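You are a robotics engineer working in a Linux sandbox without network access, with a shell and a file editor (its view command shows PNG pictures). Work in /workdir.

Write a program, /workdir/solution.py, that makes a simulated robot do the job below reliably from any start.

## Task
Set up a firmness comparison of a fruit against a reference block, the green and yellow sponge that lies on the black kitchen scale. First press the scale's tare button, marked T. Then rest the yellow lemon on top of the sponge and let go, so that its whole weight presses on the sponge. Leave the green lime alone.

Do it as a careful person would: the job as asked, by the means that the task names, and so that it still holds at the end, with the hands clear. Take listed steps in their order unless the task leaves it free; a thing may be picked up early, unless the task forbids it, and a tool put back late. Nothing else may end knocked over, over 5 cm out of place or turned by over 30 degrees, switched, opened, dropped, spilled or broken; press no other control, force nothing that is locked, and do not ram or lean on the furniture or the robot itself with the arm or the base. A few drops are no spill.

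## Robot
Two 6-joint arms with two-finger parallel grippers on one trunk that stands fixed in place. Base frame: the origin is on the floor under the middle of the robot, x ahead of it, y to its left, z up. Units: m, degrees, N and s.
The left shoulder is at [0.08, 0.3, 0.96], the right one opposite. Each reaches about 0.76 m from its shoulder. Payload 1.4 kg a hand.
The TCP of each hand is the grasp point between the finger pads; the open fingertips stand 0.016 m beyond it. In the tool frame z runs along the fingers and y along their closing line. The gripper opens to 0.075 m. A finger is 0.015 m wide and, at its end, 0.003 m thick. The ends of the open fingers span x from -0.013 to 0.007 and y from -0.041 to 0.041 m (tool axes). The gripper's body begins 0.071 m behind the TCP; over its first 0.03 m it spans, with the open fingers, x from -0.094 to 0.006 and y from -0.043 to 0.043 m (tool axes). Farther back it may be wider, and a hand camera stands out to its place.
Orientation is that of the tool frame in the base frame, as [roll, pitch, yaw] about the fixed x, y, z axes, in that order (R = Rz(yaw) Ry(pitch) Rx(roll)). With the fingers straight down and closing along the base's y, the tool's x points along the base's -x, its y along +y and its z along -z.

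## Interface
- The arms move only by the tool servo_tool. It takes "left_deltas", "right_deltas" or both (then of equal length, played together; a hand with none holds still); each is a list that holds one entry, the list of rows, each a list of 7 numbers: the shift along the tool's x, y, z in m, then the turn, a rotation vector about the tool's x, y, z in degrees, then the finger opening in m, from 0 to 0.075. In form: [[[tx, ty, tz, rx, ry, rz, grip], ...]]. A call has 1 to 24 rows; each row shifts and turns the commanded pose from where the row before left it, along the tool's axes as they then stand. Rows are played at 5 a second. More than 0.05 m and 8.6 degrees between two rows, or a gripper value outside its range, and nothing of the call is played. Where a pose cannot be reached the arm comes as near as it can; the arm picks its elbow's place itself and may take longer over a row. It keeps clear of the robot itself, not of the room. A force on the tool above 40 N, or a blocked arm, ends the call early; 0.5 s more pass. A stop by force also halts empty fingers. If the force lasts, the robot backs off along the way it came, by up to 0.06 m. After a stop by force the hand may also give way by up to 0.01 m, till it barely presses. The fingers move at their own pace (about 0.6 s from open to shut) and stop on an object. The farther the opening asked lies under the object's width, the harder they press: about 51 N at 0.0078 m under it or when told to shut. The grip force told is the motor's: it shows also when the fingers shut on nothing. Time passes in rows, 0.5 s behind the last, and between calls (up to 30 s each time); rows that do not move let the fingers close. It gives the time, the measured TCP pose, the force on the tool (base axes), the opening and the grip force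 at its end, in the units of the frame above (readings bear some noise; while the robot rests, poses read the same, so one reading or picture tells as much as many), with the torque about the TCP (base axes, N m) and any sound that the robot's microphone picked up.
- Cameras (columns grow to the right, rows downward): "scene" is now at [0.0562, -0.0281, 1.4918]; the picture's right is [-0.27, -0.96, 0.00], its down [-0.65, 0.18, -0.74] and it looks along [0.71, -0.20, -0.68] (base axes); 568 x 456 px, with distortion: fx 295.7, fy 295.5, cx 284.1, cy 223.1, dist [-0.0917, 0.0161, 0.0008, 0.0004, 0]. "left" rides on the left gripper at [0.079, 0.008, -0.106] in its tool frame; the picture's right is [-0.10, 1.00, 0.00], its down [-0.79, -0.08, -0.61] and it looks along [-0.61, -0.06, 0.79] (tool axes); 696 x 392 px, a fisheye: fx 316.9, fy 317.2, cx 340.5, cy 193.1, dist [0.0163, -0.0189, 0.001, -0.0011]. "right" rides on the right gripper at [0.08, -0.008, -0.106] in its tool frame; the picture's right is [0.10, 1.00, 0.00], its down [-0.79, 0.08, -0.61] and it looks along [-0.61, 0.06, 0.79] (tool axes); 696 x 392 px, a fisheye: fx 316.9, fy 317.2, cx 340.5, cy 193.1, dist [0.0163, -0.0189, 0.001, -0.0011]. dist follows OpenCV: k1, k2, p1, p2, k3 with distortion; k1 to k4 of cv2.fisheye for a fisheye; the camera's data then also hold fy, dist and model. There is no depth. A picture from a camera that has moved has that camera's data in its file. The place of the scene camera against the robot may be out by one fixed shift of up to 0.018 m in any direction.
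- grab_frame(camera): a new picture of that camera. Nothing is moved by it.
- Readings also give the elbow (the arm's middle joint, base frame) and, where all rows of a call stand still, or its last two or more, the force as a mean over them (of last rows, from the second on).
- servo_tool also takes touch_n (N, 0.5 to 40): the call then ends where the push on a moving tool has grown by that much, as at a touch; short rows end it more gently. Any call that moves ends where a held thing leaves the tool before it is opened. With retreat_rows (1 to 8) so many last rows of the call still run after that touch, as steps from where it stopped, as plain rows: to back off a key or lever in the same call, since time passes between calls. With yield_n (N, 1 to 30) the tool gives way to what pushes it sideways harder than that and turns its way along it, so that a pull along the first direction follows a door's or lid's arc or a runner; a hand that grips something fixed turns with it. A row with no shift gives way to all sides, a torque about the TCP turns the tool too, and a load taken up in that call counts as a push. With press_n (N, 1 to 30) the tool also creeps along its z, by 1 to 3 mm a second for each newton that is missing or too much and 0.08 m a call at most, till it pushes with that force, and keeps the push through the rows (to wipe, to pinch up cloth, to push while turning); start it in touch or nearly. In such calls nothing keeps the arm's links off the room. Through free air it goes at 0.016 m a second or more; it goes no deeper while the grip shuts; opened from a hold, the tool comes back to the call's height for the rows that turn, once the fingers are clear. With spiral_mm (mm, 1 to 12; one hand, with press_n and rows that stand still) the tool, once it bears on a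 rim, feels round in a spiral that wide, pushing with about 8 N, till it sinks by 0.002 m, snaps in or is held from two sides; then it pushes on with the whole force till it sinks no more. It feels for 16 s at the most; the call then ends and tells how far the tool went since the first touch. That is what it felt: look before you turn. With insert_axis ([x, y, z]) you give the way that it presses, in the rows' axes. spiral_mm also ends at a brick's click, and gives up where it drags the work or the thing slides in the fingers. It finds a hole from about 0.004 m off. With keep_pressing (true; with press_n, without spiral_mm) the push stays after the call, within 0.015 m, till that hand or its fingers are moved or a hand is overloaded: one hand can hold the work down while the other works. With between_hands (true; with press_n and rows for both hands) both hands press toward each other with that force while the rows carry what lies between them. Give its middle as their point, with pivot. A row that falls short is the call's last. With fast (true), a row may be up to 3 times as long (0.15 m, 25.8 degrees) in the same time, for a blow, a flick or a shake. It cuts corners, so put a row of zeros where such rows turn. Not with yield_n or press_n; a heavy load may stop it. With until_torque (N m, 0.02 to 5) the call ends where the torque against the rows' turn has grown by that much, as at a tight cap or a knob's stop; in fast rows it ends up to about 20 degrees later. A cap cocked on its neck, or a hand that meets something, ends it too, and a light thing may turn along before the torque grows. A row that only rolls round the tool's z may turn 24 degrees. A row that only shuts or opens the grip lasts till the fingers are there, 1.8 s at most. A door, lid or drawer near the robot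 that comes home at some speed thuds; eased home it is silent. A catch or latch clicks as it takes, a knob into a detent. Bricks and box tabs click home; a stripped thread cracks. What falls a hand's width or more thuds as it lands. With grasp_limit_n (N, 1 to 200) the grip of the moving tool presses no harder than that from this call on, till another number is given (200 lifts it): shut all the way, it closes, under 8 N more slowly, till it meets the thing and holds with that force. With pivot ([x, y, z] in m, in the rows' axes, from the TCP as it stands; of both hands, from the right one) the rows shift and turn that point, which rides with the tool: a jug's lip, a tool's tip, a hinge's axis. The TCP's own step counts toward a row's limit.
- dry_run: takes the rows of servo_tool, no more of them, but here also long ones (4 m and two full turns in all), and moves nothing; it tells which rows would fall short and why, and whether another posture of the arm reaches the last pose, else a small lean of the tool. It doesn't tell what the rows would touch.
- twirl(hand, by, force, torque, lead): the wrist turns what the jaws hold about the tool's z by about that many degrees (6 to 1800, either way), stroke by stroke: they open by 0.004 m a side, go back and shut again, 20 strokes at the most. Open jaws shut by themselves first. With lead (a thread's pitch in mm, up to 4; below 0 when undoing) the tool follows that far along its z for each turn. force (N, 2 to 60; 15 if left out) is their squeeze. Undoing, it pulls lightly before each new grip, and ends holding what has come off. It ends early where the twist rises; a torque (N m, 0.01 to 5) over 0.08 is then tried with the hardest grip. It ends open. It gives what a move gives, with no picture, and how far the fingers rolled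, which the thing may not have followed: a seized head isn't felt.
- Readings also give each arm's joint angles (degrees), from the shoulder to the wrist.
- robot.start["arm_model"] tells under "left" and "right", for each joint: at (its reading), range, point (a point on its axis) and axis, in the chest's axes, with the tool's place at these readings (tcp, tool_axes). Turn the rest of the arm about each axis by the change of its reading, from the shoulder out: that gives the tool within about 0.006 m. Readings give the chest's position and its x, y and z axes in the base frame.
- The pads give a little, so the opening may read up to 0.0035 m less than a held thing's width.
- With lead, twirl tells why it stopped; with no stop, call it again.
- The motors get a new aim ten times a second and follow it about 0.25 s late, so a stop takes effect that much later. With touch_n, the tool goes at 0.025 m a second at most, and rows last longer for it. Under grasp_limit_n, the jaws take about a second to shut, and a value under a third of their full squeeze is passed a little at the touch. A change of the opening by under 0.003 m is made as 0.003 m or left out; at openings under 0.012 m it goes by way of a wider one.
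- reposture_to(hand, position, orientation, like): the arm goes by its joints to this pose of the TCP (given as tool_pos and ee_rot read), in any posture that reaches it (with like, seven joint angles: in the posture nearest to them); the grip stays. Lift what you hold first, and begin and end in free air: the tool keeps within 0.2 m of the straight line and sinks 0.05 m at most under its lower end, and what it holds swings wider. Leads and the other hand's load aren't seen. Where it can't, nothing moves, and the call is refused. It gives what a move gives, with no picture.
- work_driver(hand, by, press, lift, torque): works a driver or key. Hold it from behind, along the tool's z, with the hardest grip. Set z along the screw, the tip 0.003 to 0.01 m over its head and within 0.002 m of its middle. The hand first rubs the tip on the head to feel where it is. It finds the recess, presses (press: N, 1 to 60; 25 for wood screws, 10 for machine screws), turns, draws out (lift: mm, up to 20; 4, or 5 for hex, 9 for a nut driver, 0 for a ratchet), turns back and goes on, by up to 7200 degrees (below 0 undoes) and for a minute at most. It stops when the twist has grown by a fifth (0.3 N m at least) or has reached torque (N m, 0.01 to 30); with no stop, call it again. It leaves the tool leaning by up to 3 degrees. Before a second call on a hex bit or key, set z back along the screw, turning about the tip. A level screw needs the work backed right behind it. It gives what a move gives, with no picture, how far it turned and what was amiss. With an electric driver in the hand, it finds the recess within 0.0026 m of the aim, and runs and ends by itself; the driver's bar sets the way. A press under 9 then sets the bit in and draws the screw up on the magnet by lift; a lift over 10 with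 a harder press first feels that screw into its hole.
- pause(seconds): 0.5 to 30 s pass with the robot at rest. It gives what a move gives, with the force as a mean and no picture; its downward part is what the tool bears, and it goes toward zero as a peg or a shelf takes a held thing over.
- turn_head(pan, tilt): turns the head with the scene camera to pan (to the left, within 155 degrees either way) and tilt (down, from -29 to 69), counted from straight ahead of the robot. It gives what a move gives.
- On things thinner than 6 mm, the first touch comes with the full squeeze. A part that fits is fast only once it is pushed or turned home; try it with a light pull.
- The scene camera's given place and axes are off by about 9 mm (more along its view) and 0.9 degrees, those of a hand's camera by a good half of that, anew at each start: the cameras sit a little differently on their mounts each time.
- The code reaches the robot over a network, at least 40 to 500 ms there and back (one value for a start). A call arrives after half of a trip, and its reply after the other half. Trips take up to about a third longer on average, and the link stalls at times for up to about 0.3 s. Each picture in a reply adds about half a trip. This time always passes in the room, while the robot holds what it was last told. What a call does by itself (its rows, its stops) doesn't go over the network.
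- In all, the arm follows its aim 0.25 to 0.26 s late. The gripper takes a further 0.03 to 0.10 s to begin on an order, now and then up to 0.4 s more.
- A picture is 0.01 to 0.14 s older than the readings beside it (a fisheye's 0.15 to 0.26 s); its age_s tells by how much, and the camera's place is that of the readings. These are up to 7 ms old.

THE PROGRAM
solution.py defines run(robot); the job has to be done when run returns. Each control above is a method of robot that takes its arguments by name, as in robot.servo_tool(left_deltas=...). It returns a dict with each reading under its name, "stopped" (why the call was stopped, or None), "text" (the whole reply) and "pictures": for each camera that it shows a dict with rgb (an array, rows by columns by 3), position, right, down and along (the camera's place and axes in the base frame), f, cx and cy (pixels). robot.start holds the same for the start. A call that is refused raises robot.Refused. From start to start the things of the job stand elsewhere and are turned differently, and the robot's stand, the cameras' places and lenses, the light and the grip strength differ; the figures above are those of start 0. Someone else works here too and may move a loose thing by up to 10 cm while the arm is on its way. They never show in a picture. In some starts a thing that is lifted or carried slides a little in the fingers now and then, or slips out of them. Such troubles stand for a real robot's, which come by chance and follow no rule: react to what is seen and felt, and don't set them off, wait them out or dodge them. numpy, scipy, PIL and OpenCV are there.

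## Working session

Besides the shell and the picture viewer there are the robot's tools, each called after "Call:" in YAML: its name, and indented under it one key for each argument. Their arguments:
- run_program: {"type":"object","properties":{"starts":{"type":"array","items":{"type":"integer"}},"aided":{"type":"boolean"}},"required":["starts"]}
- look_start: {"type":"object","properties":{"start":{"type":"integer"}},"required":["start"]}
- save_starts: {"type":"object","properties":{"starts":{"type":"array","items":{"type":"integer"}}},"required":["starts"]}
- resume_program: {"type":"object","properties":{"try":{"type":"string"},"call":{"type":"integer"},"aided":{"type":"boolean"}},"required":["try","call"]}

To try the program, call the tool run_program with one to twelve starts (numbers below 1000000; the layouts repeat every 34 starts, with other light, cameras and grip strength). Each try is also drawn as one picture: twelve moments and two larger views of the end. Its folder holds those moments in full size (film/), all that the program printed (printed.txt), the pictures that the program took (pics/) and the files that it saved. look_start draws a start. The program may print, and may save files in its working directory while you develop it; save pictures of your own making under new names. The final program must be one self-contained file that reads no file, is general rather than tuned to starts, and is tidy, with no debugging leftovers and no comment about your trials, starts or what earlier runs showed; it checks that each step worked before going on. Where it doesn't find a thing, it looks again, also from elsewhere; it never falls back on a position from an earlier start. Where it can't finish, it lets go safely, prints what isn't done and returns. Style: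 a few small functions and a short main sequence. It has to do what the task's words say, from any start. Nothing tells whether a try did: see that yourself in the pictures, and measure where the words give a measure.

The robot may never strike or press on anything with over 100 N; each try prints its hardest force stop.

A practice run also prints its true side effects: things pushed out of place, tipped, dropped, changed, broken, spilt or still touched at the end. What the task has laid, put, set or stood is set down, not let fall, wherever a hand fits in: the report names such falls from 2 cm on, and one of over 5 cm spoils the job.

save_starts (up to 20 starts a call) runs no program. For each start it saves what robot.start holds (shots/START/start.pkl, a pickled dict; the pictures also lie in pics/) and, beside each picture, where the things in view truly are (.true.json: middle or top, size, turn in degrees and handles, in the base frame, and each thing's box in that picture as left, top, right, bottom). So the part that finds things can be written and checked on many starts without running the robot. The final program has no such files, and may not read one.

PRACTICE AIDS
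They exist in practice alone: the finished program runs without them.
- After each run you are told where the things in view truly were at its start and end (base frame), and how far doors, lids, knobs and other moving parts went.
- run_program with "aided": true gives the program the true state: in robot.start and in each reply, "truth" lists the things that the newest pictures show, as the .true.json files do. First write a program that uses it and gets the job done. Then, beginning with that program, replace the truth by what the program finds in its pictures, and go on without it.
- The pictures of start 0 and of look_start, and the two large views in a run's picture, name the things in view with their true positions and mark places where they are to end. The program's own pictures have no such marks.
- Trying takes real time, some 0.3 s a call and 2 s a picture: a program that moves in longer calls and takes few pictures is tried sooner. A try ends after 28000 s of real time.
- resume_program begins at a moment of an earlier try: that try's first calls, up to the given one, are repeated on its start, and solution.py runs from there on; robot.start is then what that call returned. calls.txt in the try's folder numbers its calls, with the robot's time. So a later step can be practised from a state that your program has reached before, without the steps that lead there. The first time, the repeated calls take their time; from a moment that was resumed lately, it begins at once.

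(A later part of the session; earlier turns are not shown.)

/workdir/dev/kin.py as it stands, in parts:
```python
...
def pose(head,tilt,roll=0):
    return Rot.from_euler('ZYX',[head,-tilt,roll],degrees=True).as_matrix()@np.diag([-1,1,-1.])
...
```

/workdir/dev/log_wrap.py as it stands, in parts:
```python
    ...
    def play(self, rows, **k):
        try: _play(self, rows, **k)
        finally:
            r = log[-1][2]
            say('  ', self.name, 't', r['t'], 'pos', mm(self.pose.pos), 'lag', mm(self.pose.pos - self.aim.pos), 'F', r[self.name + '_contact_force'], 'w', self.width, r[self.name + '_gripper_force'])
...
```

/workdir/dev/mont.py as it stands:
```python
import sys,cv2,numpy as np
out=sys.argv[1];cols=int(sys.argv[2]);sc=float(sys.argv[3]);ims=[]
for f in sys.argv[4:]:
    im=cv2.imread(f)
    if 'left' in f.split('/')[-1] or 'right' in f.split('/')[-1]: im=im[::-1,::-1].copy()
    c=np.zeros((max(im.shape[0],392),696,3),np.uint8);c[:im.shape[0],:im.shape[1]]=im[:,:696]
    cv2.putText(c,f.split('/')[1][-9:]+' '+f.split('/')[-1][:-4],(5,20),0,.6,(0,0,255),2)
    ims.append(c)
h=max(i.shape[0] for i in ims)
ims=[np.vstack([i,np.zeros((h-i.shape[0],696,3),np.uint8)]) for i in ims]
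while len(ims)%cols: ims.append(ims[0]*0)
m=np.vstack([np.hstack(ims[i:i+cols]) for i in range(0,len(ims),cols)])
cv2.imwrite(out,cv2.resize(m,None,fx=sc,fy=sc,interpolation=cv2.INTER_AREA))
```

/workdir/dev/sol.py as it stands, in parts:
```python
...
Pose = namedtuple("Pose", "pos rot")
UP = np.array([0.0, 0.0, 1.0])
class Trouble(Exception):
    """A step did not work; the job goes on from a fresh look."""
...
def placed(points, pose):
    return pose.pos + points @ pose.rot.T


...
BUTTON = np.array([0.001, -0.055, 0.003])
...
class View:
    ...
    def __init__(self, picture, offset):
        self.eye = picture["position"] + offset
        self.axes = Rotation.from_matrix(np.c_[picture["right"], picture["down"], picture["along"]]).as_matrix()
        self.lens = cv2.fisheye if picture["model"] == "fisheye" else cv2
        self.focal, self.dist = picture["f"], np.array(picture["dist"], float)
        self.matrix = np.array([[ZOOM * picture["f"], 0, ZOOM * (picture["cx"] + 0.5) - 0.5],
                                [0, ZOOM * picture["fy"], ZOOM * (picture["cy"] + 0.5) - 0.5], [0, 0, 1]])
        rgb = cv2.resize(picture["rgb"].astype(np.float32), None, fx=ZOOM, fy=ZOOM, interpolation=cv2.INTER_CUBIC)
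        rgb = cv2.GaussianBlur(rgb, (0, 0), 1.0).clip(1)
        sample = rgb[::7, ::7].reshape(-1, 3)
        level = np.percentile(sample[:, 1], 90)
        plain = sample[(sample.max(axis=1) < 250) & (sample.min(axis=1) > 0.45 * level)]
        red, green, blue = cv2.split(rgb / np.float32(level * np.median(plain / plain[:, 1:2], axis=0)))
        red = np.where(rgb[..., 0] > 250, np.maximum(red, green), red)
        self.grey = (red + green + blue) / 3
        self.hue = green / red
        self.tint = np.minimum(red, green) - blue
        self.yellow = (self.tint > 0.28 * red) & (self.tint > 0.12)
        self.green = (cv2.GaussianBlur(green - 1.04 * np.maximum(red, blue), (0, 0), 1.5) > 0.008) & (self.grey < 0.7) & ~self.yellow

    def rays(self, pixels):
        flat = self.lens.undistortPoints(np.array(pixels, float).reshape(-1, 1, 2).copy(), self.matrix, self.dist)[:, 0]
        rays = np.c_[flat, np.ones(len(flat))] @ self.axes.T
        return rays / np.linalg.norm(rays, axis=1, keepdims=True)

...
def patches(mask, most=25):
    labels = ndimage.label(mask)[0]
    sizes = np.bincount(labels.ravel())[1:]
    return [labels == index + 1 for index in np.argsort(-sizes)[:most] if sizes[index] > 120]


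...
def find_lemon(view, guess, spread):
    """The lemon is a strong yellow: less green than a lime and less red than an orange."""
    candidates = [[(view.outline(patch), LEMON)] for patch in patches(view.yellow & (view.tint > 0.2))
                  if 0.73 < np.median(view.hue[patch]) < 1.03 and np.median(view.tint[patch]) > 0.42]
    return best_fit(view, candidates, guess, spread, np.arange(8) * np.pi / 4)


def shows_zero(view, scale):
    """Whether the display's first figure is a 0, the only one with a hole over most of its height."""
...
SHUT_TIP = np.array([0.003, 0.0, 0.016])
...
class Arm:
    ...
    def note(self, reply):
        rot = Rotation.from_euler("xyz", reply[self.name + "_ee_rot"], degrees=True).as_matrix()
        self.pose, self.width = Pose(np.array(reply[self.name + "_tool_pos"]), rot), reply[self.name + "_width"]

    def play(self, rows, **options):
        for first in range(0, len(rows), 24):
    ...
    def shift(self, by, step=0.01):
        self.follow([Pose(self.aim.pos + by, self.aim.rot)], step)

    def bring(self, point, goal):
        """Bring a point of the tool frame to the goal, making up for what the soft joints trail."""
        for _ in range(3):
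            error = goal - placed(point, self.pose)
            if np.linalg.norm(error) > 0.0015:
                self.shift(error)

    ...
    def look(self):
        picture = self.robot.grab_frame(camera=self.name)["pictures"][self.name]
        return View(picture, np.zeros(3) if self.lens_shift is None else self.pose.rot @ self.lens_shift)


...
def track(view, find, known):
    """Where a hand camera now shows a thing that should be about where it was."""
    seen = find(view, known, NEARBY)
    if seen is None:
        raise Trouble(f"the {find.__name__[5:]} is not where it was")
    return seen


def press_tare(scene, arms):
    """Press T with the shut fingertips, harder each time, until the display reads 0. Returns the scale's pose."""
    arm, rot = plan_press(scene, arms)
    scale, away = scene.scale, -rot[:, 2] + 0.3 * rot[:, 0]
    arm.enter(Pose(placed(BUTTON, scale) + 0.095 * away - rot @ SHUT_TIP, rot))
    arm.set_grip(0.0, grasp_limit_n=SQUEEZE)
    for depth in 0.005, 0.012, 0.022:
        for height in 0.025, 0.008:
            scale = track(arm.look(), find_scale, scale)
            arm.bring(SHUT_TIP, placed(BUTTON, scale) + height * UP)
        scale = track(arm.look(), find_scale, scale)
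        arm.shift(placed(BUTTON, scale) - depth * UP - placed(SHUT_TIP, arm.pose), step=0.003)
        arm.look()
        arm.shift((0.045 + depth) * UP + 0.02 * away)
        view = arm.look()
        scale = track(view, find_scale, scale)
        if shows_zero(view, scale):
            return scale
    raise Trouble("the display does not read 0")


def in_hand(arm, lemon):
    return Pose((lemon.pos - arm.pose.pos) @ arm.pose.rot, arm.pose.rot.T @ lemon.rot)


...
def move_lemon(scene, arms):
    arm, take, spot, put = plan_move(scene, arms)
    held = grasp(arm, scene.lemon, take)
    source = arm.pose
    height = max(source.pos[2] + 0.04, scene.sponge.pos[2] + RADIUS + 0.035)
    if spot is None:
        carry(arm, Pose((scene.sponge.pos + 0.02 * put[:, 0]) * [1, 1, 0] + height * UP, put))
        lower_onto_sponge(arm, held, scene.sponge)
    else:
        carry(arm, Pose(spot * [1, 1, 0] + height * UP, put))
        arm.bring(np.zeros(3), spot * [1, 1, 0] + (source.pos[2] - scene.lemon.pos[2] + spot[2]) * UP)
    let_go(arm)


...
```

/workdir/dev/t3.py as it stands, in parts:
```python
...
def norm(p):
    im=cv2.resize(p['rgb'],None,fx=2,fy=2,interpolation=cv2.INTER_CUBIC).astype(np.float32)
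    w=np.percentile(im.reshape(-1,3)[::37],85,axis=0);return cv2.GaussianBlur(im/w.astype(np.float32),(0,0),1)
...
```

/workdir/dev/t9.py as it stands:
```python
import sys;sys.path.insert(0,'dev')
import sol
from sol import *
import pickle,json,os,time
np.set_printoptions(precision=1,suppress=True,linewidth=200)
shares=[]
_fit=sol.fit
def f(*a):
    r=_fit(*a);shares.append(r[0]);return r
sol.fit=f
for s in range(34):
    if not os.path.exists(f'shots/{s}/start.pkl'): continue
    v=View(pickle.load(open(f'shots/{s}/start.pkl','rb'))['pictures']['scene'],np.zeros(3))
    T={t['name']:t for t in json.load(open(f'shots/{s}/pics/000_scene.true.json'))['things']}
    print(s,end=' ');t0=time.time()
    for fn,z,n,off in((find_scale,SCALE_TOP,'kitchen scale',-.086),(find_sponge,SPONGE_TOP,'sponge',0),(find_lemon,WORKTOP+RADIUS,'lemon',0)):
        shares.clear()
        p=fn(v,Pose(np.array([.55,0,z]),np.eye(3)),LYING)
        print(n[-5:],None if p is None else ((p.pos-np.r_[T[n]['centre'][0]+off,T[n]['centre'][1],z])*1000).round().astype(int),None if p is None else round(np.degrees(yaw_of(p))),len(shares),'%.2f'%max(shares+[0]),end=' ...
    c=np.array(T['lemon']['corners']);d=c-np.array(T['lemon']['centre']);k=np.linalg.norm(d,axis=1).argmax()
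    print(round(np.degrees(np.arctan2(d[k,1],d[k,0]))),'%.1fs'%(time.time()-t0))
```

```bash
cd /workdir && cut -c1-170 runs/005_start33/trace.txt | head -60; python dev/mont.py dev/z.png 3 0.8 $(ls runs/005_start33/pics/*left.png | tail -n +4 | head -9)
```

```text
1    left t 4.9 pos [ 242.3  482.3 1159.1] lag [-0.2 -0.2 -1.1] F [1.2, -0.5, 1.6] w 0.075 0.1
2    right t 9.2 pos [ 242.2 -482.3 1157.1] lag [-0.3  0.2 -3.1] F [1.8, 0.7, 2.1] w 0.075 0.2
4 find_scale [435.2 163.3 927.1] [-0.  0.  0.] 0.91
4 find_sponge [537.7 163.  959.9] [ 0. -0.  1.] 0.64
4 find_lemon [436.6 -66.4 939.1] [ 0. -0. 81.] 0.93
4 plan_press left (0, 26) 
7    left t 22.1 pos [ 328.5  133.5 1134.1] lag [-3.3  1.7  2.3] F [0.7, 0.2, 0.7] w 0.075 0.1
8 lens_shift [-3.2 -1.4 -4. ] 
9    left t 24.6 pos [ 363.1  108.7 1021.5] lag [-2.   0.3  2.3] F [-1.1, 1.6, 0.9] w 0.075 0.1
10    left t 30.1 pos [ 363.9  108.9 1020.2] lag [-1.2  0.5  1. ] F [0.9, -0.9, 1.0] w 0.0 43.7
11 find_scale [445.  164.3 930.7] [-1. -0.  1.] 0.98
12    left t 33.7 pos [440.9 111.  974.7] lag [-2.9  2.2  0.6] F [-7.1, 2.8, -3.9] w 0.0 44.0
13    left t 34.9 pos [443.4 109.3 975. ] lag [-2.2  2.3  0.4] F [-4.2, 2.0, -1.9] w 0.0 43.5
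14 find_scale [442.8 163.3 930.2] [-1. -2.  1.] 0.99
15    left t 36.9 pos [443.7 107.7 960.6] lag [0.8 1.7 3.5] F [0.4, -0.2, 1.5] w 0.0 43.9
16    left t 38.0 pos [440.2 108.9 952.1] lag [ 0.4  2.4 -1.8] F [4.3, -0.8, 1.9] w 0.0 43.7
17    left t 39.0 pos [440.1 108.8 955. ] lag [-0.3  3.  -4.3] F [-1.5, 1.1, -2.7] w 0.0 43.5
18 find_scale [444.2 162.5 928.5] [ 0. -1.  2.] 0.98
19    left t 41.6 pos [444.2 107.  951. ] lag [0.8 2.6 4.7] F [-0.4, -0.2, 1.4] w 0.0 43.7
21    left t 44.6 pos [ 430.9  106.5 1004.7] lag [ 1.7  2.1 -6.9] F [3.0, -1.3, -0.6] w 0.0 43.9
22 find_scale [444.3 162.2 929.4] [-0. -1.  1.] 0.99
22 shows_zero False 
23 find_scale [444.2 162.1 929.5] [-0. -0.  1.] 0.99
24    left t 48.0 pos [439.9 104.4 987.5] lag [-0.9 -0.5  7.1] F [-0.4, -1.3, 1.0] w 0.0 44.1
25    left t 49.3 pos [442.1 108.5 972.2] lag [-0.9  0.7  5.9] F [0.8, -0.9, 1.7] w 0.0 43.2
26    left t 50.4 pos [442.1 108.4 971.3] lag [-0.9  2.   3.8] F [-3.4, 1.6, -1.0] w 0.0 44.0
27 find_scale [444.2 163.8 928.9] [-0. -1.  2.] 0.99
28    left t 52.5 pos [444.1 107.4 958.1] lag [0.7 0.5 6.2] F [0.2, -0.4, 1.3] w 0.0 43.8
29    left t 53.6 pos [442.4 108.5 953. ] lag [0.6 0.1 3.5] F [3.8, -3.3, 2.5] w 0.0 43.9
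30    left t 54.8 pos [442.5 108.8 952.9] lag [0.6 0.  0.7] F [-1.1, 0.3, -0.6] w 0.0 43.9
31 find_scale [444.1 164.1 928.7] [ 0. -1.  2.] 0.99
32    [text] 57.6 ['heard: click']
32    left t 57.6 pos [443.  108.5 947.5] lag [ 0.7 -0.6 12.9] F [2.9, -3.6, 8.2] w 0.0 43.8
34    left t 60.7 pos [ 429.2  112.7 1000.9] lag [ 1.1  3.6 -6.1] F [-4.2, 3.8, -3.8] w 0.0 43.8
35 find_scale [444.4 162.1 929.1] [-0. -1.  1.] 0.99
35 shows_zero True 
37    left t 69.6 pos [ 245.1  482.9 1161.2] lag [2.6 0.4 1. ] F [1.3, -1.2, 0.9] w 0.0 43.8
38    left t 71.1 pos [ 245.2  482.8 1161.1] lag [2.7 0.3 0.9] F [0.4, 0.0, 0.2] w 0.0748 0.2
40 find_scale [443.4 161.9 927.5] [-0. -0.  0.] 0.92
40 find_sponge [548.2 162.6 959.9] [  0.   0. 176.] 0.64
40 find_lemon [445.8 -67.7 939.1] [ 0. -0. 82.] 0.94
40 plan_move left (-80, 42) None (0, 42) 
42    left t 84.6 pos [ 398.2   18.7 1159.4] lag [-0.4  3.6 -1.9] F [-4.6, 2.1, -4.6] w 0.0748 0.0
43    left t 86.6 pos [ 437.3   -7.1 1008.8] lag [1.9 1.2 2.8] F [1.4, -1.5, 2.2] w 0.0748 0.1
44 find_lemon [445.1 -66.5 940.9] [  -0.   -1. -103.] 0.85
45    left t 89.1 pos [438.4 -29.4 985.8] lag [1.6 2.1 6.9] F [4.5, -0.9, 3.5] w 0.0748 0.1
46    left t 90.2 pos [439.4 -30.3 982. ] lag [2.2 2.1 7.1] F [3.9, -1.9, 2.0] w 0.0748 0.1
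47 find_lemon [443.  -68.1 941.5] [   0.   -2. -104.] 0.79
48    left t 92.9 pos [439.8 -51.4 959.6] lag [1.9 2.4 6.7] F [-1.3, 2.0, 1.9] w 0.0748 0.0
49 find_lemon None 
51    left t 102.3 pos [ 246.2  482.4 1161.3] lag [ 3.7 -0.1  1.1] F [0.8, -1.9, -2.0] w 0.0748 0.0
53 find_scale [443.3 161.9 927.5] [-0. -0.  0.] 0.92
53 find_sponge [548.6 162.6 959.9] [  0.   0. 175.] 0.65
53 find_lemon [445.9 -67.7 939.1] [ 0. -0. 82.] 0.93
53 plan_move left (-70, 42) None (0, 42) 
55    left t 115.6 pos [ 388.7   16.  1157.8] lag [-1.1  2.2 -1.9] F [-4.5, 3.5, -5.9] w 0.0748 0.0
56    left t 117.5 pos [ 424.7   -9.9 1005.8] lag [-0.6  1.2 -0.2] F [0.2, 0.5, 0.5] w 0.0748 0.1
57 find_lemon [446.6 -66.2 941.9] [  -0.   -1. -103.] 0.88
58    left t 120.1 pos [433.4 -28.5 981.5] lag [-1.2  4.3 -1.4] F [-4.0, 3.8, -2.0] w 0.0748 0.0
59    left t 121.2 pos [435.7 -32.4 983.7] lag [ 0.6  3.6 -0.5] F [-4.8, 4.2, -1.6] w 0.0748 0.1
```

View /workdir/dev/z.png

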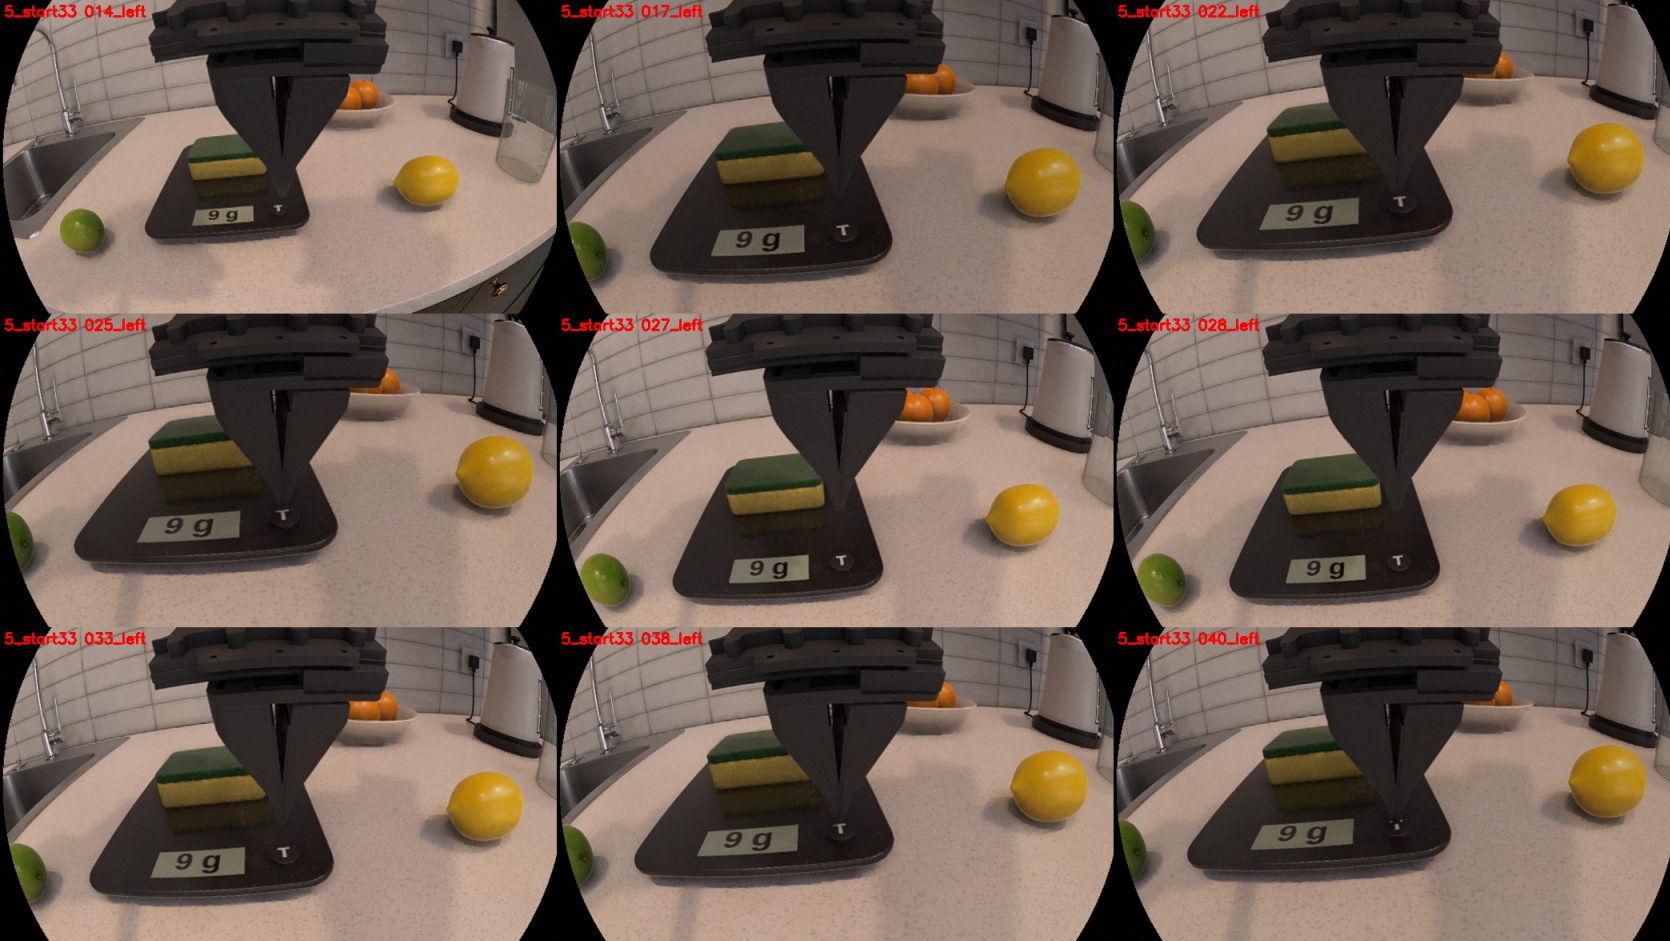

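```bash
cd /workdir && python dev/mont.py dev/z.png 3 0.8 $(ls runs/005_start33/pics/*left.png | tail -n +13 | head -4) $(ls runs/005_start17/pics/*left.png | tail -n 2); grep -v "left t" runs/005_start17/trace.txt; grep -A3 -B3 click runs/005_start17/trace.txt; python -c "
import pickle;L=pickle.load(open('runs/005_start33/log.pkl','rb'));print(L[32][2].keys());print(L[32][2]['text'][-300:])"
```

```text
2    right t 8.9 pos [ 240.5 -482.1 1157.9] lag [-2.   0.4 -2.3] F [1.1, 1.8, 0.6] w 0.0749 0.1
4 find_scale [476.3 228.  928.8] [ 0. -1. -0.] 0.92
4 find_sponge [583.3 228.3 959.9] [ 0. -0. -3.] 0.59
4 find_lemon [579.2  19.9 939.1] [  0.   0. 130.] 0.94
4 plan_press left (0, 26) 
7 lens_shift [ 1.8 -0.4 -5.2] 
10 find_scale [474.6 212.3 914.6] [ 1.  2. -3.] 0.98
14 find_scale [483.5 213.9 918.3] [ 1.  3. -2.] 0.98
17 find_scale [484.7 213.8 918.4] [ 2.  4. -2.] 0.98
18    [text] 34.8 ['heard: click']
21 find_scale [480.2 211.8 918.8] [ 1.  3. -3.] 0.99
21 shows_zero True 
26 find_scale [480.3 211.8 928.8] [ 0. -1. -0.] 0.92
26 find_sponge [587.2 211.5 959.9] [ 0. -0. -3.] 0.58
26 find_lemon [583.    3.8 939. ] [  0.   0. 130.] 0.94
26 plan_move left (-30, 50) None (0, 50) 
30 find_lemon [592.2  12.  914.2] [  0.   1. -55.] 0.92
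34 find_lemon None 
38 find_scale [481.9 212.3 928.2] [ 0. -0.  0.] 0.90
38 find_sponge [587.3 211.6 959.9] [ 0. -0. -3.] 0.59
38 find_lemon [583.    3.8 939.1] [  0.   0. 130.] 0.94
38 plan_move left (-40, 50) None (0, 50) 
42 find_lemon [591.    8.7 915.2] [ -0.   2. -55.] 0.89
44 find_lemon None 
48 find_scale [481.8 212.7 928.1] [ 0. -1. -0.] 0.91
48 find_sponge [588.  211.4 959.9] [ 0. -0. -3.] 0.58
48 find_lemon [582.9   3.8 939. ] [  0.   0. 130.] 0.95
48 plan_move left (-30, 50) None (0, 50) 
52 find_lemon [592.1  11.6 913.9] [  0.   1. -55.] 0.90
54 find_lemon None 
15    left t 31.9 pos [478.  159.2 948.4] lag [ 1.9 -2.1  7.2] F [0.3, -0.8, 1.6] w 0.0 0.0
16    left t 32.7 pos [477.5 159.2 943.4] lag [ 1.6 -1.8  7.2] F [0.5, -0.4, 1.7] w 0.0 0.1
17 find_scale [484.7 213.8 918.4] [ 2.  4. -2.] 0.98
18    [text] 34.8 ['heard: click']
18    left t 34.8 pos [479.7 159.  935.7] lag [ 2.2 -1.5 12.4] F [-2.2, 0.0, 3.2] w 0.0 0.2
20    left t 37.0 pos [465.2 162.1 980.8] lag [ 1.8  1.6 -7.9] F [0.6, 0.1, -3.7] w 0.0 0.0
21 find_scale [480.2 211.8 918.8] [ 1.  3. -3.] 0.99
dict_keys(['stopped', 'text', 't', 'left_tool_pos', 'left_ee_rot', 'left_contact_force', 'left_torque', 'left_width', 'left_gripper_force', 'left_joint angles', 'left_elbow', 'right_tool_pos', 'right_ee_rot', 'right_contact_force', 'right_torque', 'right_width', 'right_gripper_force', 'right_joint angles', 'right_elbow', "left joints allow a turn about the tool's z of", 'chest position', 'chest axes', 'head pan, tilt', 'heard', 'truth', 'pictures'])
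 [-45.1, -20.0, 0.0, 85.5, 72.0, 90.1, 0.0]
right_elbow: [0.0099, -0.2499, 1.208]
left joints allow a turn about the tool's z of: [150.0, -90.0]
chest position: [-0.0002, -0.0001, 0.9599]
chest axes: [[1.0, 0.0, 0.0002], [0.0, 1.0, 0.0], [-0.0002, 0.0, 1.0]]
head pan, tilt: [-0.1, 50.1]
heard: click
```

View /workdir/dev/z.png

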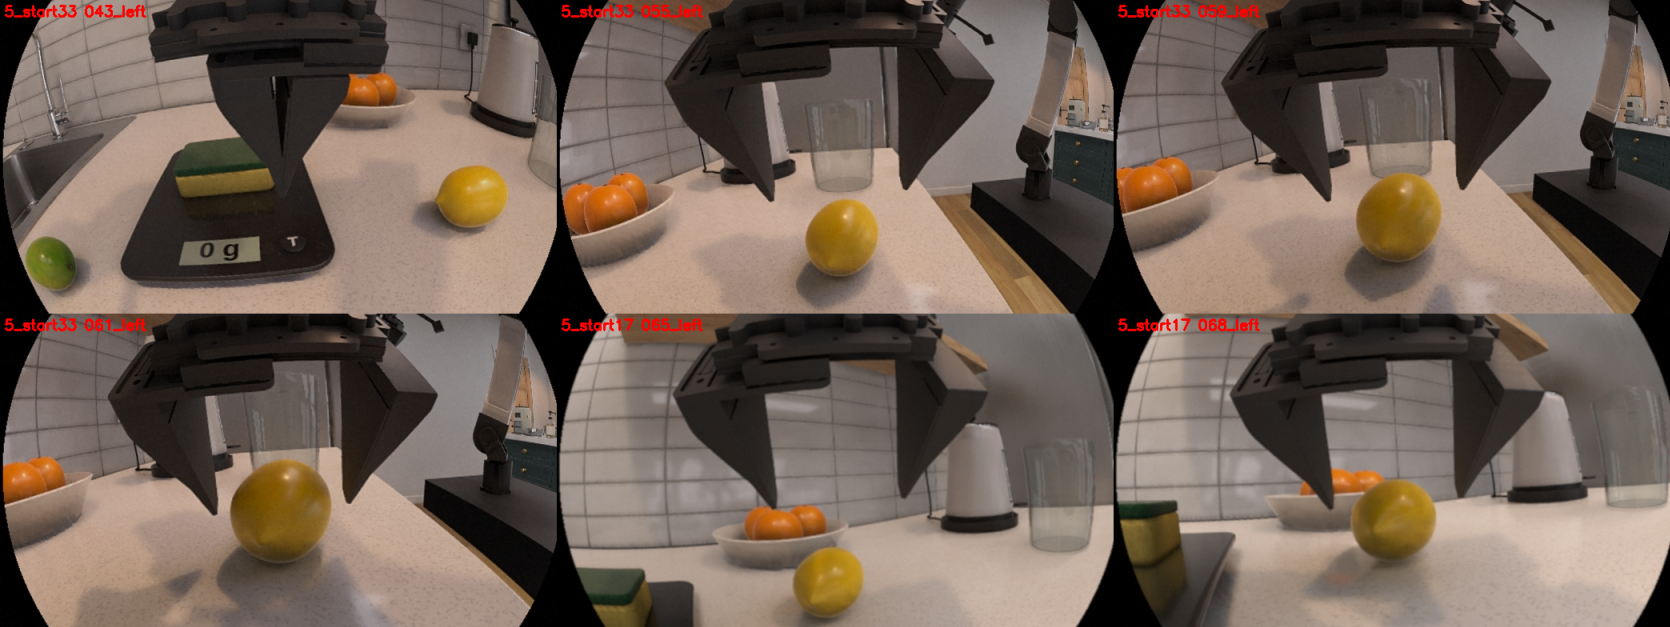

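```bash
cd /workdir && python - <<'EOF'
s=open('dev/sol.py').read()
a=s.index("        self.tint = np.minimum");b=s.index("    def rays(self")
s=s[:a]+'''        tint, greenness = np.minimum(red, green) - blue, cv2.GaussianBlur(green - 1.04 * np.maximum(red, blue), (0, 0), 1.2)
        self.yellow = (tint > 0.28 * red) & (tint > 0.11) & (self.hue > 0.7) & (tint > 0.4 * ndimage.maximum_filter(tint, 7))
        self.green = (greenness > 0.008) & (greenness > 0.3 * ndimage.maximum_filter(greenness, 9)) & ~self.yellow

'''+s[b:]
s=s.replace('''for patch in patches(view.yellow & (view.tint > 0.2))
                  if 0.73 < np.median(view.hue[patch]) < 1.03 and np.median(view.tint[patch]) > 0.42]''','''for patch in patches(view.yellow, 12)
                  if 0.76 < np.median(view.hue[patch]) < 1.03]''')
s=s.replace('''        self.pose, self.width = Pose(np.array(reply[self.name + "_tool_pos"]), rot), reply[self.name + "_width"]
''','''        self.pose, self.width = Pose(np.array(reply[self.name + "_tool_pos"]), rot), reply[self.name + "_width"]
        self.heard = str(reply.get("heard"))
''')
a=s.index("    for depth in 0.005, 0.012, 0.022:");b=s.index("def in_hand")
s=s[:a]+'''    for height in 0.025, 0.008:
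        scale = track(arm.look(), find_scale, scale)
        arm.bring(SHUT_TIP, placed(BUTTON, scale) + height * UP)
    scale = track(arm.look(), find_scale, scale)
    arm.shift(placed(BUTTON, scale) - placed(SHUT_TIP, arm.pose), step=0.003)
    for _ in range(7):
        if "click" not in arm.heard:
            arm.shift(-0.004 * UP, step=0.002)
    arm.shift((arm.pose.pos - arm.aim.pos)[2] * UP + 0.04 * UP + 0.03 * away)
    view = arm.look()
    scale = track(view, find_scale, scale)
    if not shows_zero(view, scale):
        raise Trouble("the display does not read 0")
    return scale


'''+s[b:]
s=s.replace("if np.linalg.norm(error) > 0.0015:","if np.linalg.norm(error) > 0.002:")
s=s.replace('''        arm.bring(np.zeros(3), spot * [1, 1, 0] + (source.pos[2] - scene.lemon.pos[2] + spot[2]) * UP)
''','''        arm.bring(np.zeros(3), spot * [1, 1, 0] + (source.pos[2] - scene.lemon.pos[2] + spot[2] + 0.012) * UP)
        arm.play([[0.0] * 7] * 10, press_n=2, insert_axis=(-UP @ arm.aim.rot).tolist())
        arm.look()
''')
open('dev/sol.py','w').write(s)
EOF
python dev/t9.py | awk '{print}' | sed 's/\[[^]]*\]//g; s/scale//; s/lemon//' | paste - - - | cut -c1-200;python dev/t11.py >/tmp/o.txt; sed 's/array//g; s/scale.*ponge//' /tmp/o.txt | grep  "^[0-9]* 4 "; cat dev/sol.py dev/log_wrap.py > solution.py
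```

```text
0   0 96 0.83 | ponge  0 4 0.94 |   -85 80 0.98 | -84 6.0s	1   0 96 0.90 | ponge  -1 4 0.81 |   -84 80 0.88 | -80 6.9s	2   0 80 0.96 | ponge  175 4 0.64 |   -15 88 0.89 | 171 5.8s
3   0 88 0.86 | ponge  0 4 0.94 |   61 88 0.97 | 67 6.3s	4   1 80 0.97 | ponge  -2 4 0.67 |   -176 96 0.94 | -175 6.9s	5   0 72 0.98 | ponge  -2 4 0.74 |   -80 88 0.91 | -75 5.7s
6   0 72 0.96 | ponge  -1 4 0.85 |   84 80 0.98 | 86 5.4s	7   1 76 0.95 | ponge  1 4 0.84 |   131 80 0.99 | 133 5.5s	8   0 76 0.97 | ponge  177 4 0.73 |   12 80 0.95 | 13 5.1s
9   1 76 0.91 | ponge  0 4 0.67 |   37 88 0.96 | 35 5.6s	10   0 80 0.92 | ponge  -1 4 0.76 |   -84 48 0.92 | -80 4.3s	11   -1 80 0.84 | ponge  -1 4 0.88 |   -123 80 0.98 | -120 5.5s
12   1 60 0.92 | ponge  -1 4 0.60 |   -103 88 0.77 | -105 5.5s	13   1 88 0.92 | ponge  0 4 0.82 |   138 88 0.98 | 140 6.4s	14   0 64 0.97 | ponge  -1 4 0.77 |   148 56 0.93 | 156 4.8s
15   0 56 0.91 | ponge  -1 4 0.76 |   111 88 0.94 | 113 5.5s	16   1 88 0.98 | ponge  0 4 0.74 |   -170 80 0.93 | -171 6.1s	17   0 72 0.93 | ponge  -3 4 0.65 |   130 88 0.96 | 134 5.4s
18   0 76 0.94 | ponge  -1 4 0.77 |   -41 80 0.88 | -34 6.2s	19   0 96 0.97 | ponge  0 4 0.79 |   123 88 0.93 | 127 6.0s	20   -1 92 0.92 | ponge  -1 4 0.73 |   9 88 0.97 | 10 7.0s
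22   -1 80 0.96 | ponge  -2 4 0.67 |   -142 88 0.94 | -141 6.4s	23   0 68 0.97 | ponge  -1 4 0.74 |   -116 88 0.83 | -115 6.3s	24   1 76 0.96 | ponge  1 4 0.90 |   178 80 0.97 | 178 5.3s
25   0 76 0.95 | ponge  0 4 0.78 |   -59 72 0.97 | -59 4.9s	26   0 52 0.97 | ponge  -2 4 0.86 |   -98 88 0.95 | -97 4.9s	27   -1 96 0.96 | ponge  -1 4 0.80 |   -141 56 0.92 | -144 5.7s
28   0 88 0.94 | ponge  0 4 0.89 |   -160 72 0.98 | -157 5.6s	29   -1 84 0.96 | ponge  177 4 0.80 |   -92 88 0.90 | -89 6.2s	30   0 80 0.95 | ponge  -3 4 0.73 |   166 48 0.80 | 167 5.3s
31   -1 80 0.93 | ponge  0 4 0.87 |   -74 88 0.95 | -71 6.2s	32   0 72 0.94 | ponge  1 4 0.72 |   129 88 0.94 | 134 6.1s	33   1 92 0.94 | ponge  -1 4 0.73 |   81 80 0.93 | 81 5.9s
0 4  (([-1, -9, 11]), ([-1, -3, -3])) 1 0.95 | lemon (([-5, -8,  9]), ([  0,   0, -90])) 16 0.85 | 1.1s
17 4  (([  6,   0, -23]), ([ 2,  5, -3])) 1 0.94 | lemon (([  3,  -4, -31]), ([  0,   0, -52])) 16 0.96 | 1.5s
22 4  (([0, 3, 3]), ([-1,  1,  0])) 1 0.93 | lemon (([2, 3, 7]), ([   0,   -1, -139])) 64 0.94 | 2.5s
24 4  (([-2,  2, -4]), ([-2,  1,  1])) 1 0.93 | lemon (([ 6, -5,  6]), ([  0,  -1, 179])) 32 0.92 | 2.0s
26 4  (([ 0, -9, 14]), ([ 0, -3,  0])) 1 0.93 | lemon (([ 2, -8,  6]), ([ 0,  0, 87])) 24 0.94 | 1.0s
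27 4  (([ 0, -4, 14]), ([-2, -1, -2])) 1 0.83 | lemon (([-3, -1, 21]), ([   0,    2, -138])) 16 0.90 | 1.0s
3 4  (([11, -7,  5]), ([ 0,  0, -4])) 1 0.94 | lemon (([ 2, -5,  1]), ([ 0,  2, 57])) 16 0.90 | 1.8s
31 4  (([ -2, -14,  21]), ([-2, -4, -2])) 1 0.94 | lemon (([ -4, -11,  13]), ([  0,   3, 103])) 16 0.76 | 0.9s
33 4  (([-2,  1, -1]), ([ 0, -1,  1])) 1 0.93 | lemon (([ 7, -2, -1]), ([   0,   -2, -100])) 64 0.91 | 2.3s
5 4  (([-2,  3,  5]), ([ 0, -1, -1])) 1 0.95 | lemon (([ 2, -1,  2]), ([  0,  -2, -83])) 16 0.81 | 1.0s
7 4  (([  2,   8, -13]), ([1, 4, 0])) 1 0.92 | lemon None 32 0.56 | 1.2s
9 4  (([ 4, -2,  1]), ([1, 0, 0])) 1 0.94 | lemon (([ 9, -4, -3]), ([ 0, -2, 40])) 16 0.94 | 0.8s
```

Call:
run_program:
  starts: [33,9]
  aided: true

```text
start 33: the program ran to its end; ended at 184 s after 75 calls; force stops 0; side effects: none; picture: runs/006_start33/film.png
truly, at the start (base frame, m): kitchen scale tare button middle [0.441, 0.11, 0.929], slid to -0.0 (shut 0.0, open 0.002); lemon middle [0.443, -0.062, 0.938]; sponge middle [0.545, 0.165, 0.944]; lime middle [0.417, 0.325, 0.933]; measuring jug middle [0.46, -0.315, 0.982], turned -90.0 degrees; kitchen scale middle [0.527, 0.165, 0.919], turned -90.0 degrees; kettle switch middle [0.599, -0.503, 0.948], turned to 0.0 degrees (shut 0.0, open 14.0); top sink run drawer middle [0.574, 0.105, 0.787], slid to 0.0 (shut 0.0, open 0.475); kettle middle [0.682, -0.448, 1.024], turned -70.0 degrees; kettle lid middle [0.673, -0.421, 1.125], turned to -0.0 degrees (shut 0.0, open 82.0); kettle base middle [0.671, -0.418, 0.921], turned -70.0 degrees
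truly, at the end (base frame, m): kitchen scale tare button middle [0.441, 0.11, 0.929], slid to -0.0 (shut 0.0, open 0.002); lemon middle [0.545, 0.168, 0.986]; sponge middle [0.545, 0.165, 0.944]; measuring jug middle [0.46, -0.315, 0.982], turned -90.0 degrees; kettle switch middle [0.599, -0.503, 0.948], turned to 0.0 degrees (shut 0.0, open 14.0); kitchen scale middle [0.527, 0.165, 0.919], turned -90.0 degrees; kettle lid middle [0.673, -0.421, 1.125], turned to -0.0 degrees (shut 0.0, open 82.0)
truly, parts that move: kitchen scale tare button slides from 0 (shut) to 2 (open) mm: -0 at the start, -0 to 1 on the way, -0 at the end; kettle switch turns from 0 (shut) to 14 (open) degrees: 0 at the start, 0 to 0 on the way, 0 at the end; top sink run drawer slides from 0 (shut) to 475 (open) mm: 0 at the start, 0 to 0 on the way, 0 at the end; kettle lid turns from 0 (shut) to 82 (open) degrees: -0 at the start, -0 to -0 on the way, -0 at the end; second sink run drawer slides from 0 (shut) to 475 (open) mm: 0 at the start, 0 to 0 on the way, 0 at the end
Looking afresh: the lemon is not where it was.
Looking afresh: the lemon is not where it was.
Not done.

start 9: the program ran to its end; ended at 231 s after 107 calls; force stops 0; side effects: none; picture: runs/006_start9/film.png
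truly, at the start (base frame, m): kitchen scale tare button middle [0.481, 0.141, 0.929], slid to -0.0 (shut 0.0, open 0.002); lemon middle [0.554, -0.025, 0.938]; sponge middle [0.585, 0.196, 0.944]; lime middle [0.457, 0.356, 0.933]; measuring jug middle [0.46, -0.365, 0.982], turned -90.0 degrees; kitchen scale middle [0.567, 0.196, 0.919], turned -90.0 degrees; kettle switch middle [0.599, -0.553, 0.948], turned to 0.0 degrees (shut 0.0, open 14.0); top sink run drawer middle [0.574, 0.055, 0.787], slid to 0.0 (shut 0.0, open 0.475); kettle lid middle [0.673, -0.471, 1.125], turned to -0.0 degrees (shut 0.0, open 82.0); kettle middle [0.682, -0.498, 1.024], turned -70.0 degrees
truly, at the end (base frame, m): kitchen scale tare button middle [0.481, 0.141, 0.929], slid to -0.0 (shut 0.0, open 0.002); lemon middle [0.588, 0.197, 0.987]; sponge middle [0.585, 0.196, 0.944]; measuring jug middle [0.46, -0.365, 0.982], turned -90.0 degrees; kettle switch middle [0.599, -0.553, 0.948], turned to 0.0 degrees (shut 0.0, open 14.0); kettle lid middle [0.673, -0.471, 1.125], turned to -0.0 degrees (shut 0.0, open 82.0)
truly, parts that move: kitchen scale tare button slides from 0 (shut) to 2 (open) mm: -0 at the start, -0 to 2 on the way, -0 at the end; kettle switch turns from 0 (shut) to 14 (open) degrees: 0 at the start, 0 to 0 on the way, 0 at the end; top sink run drawer slides from 0 (shut) to 475 (open) mm: 0 at the start, 0 to 0 on the way, 0 at the end; kettle lid turns from 0 (shut) to 82 (open) degrees: -0 at the start, -0 to -0 on the way, -0 at the end; second sink run drawer slides from 0 (shut) to 475 (open) mm: 0 at the start, 0 to 0 on the way, 0 at the end; third sink run drawer slides from 0 (shut) to 475 (open) mm: 0 at the start, 0 to 0 on the way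, 0 at the end
Looking afresh: the lemon is not where it was.
Not done.
```

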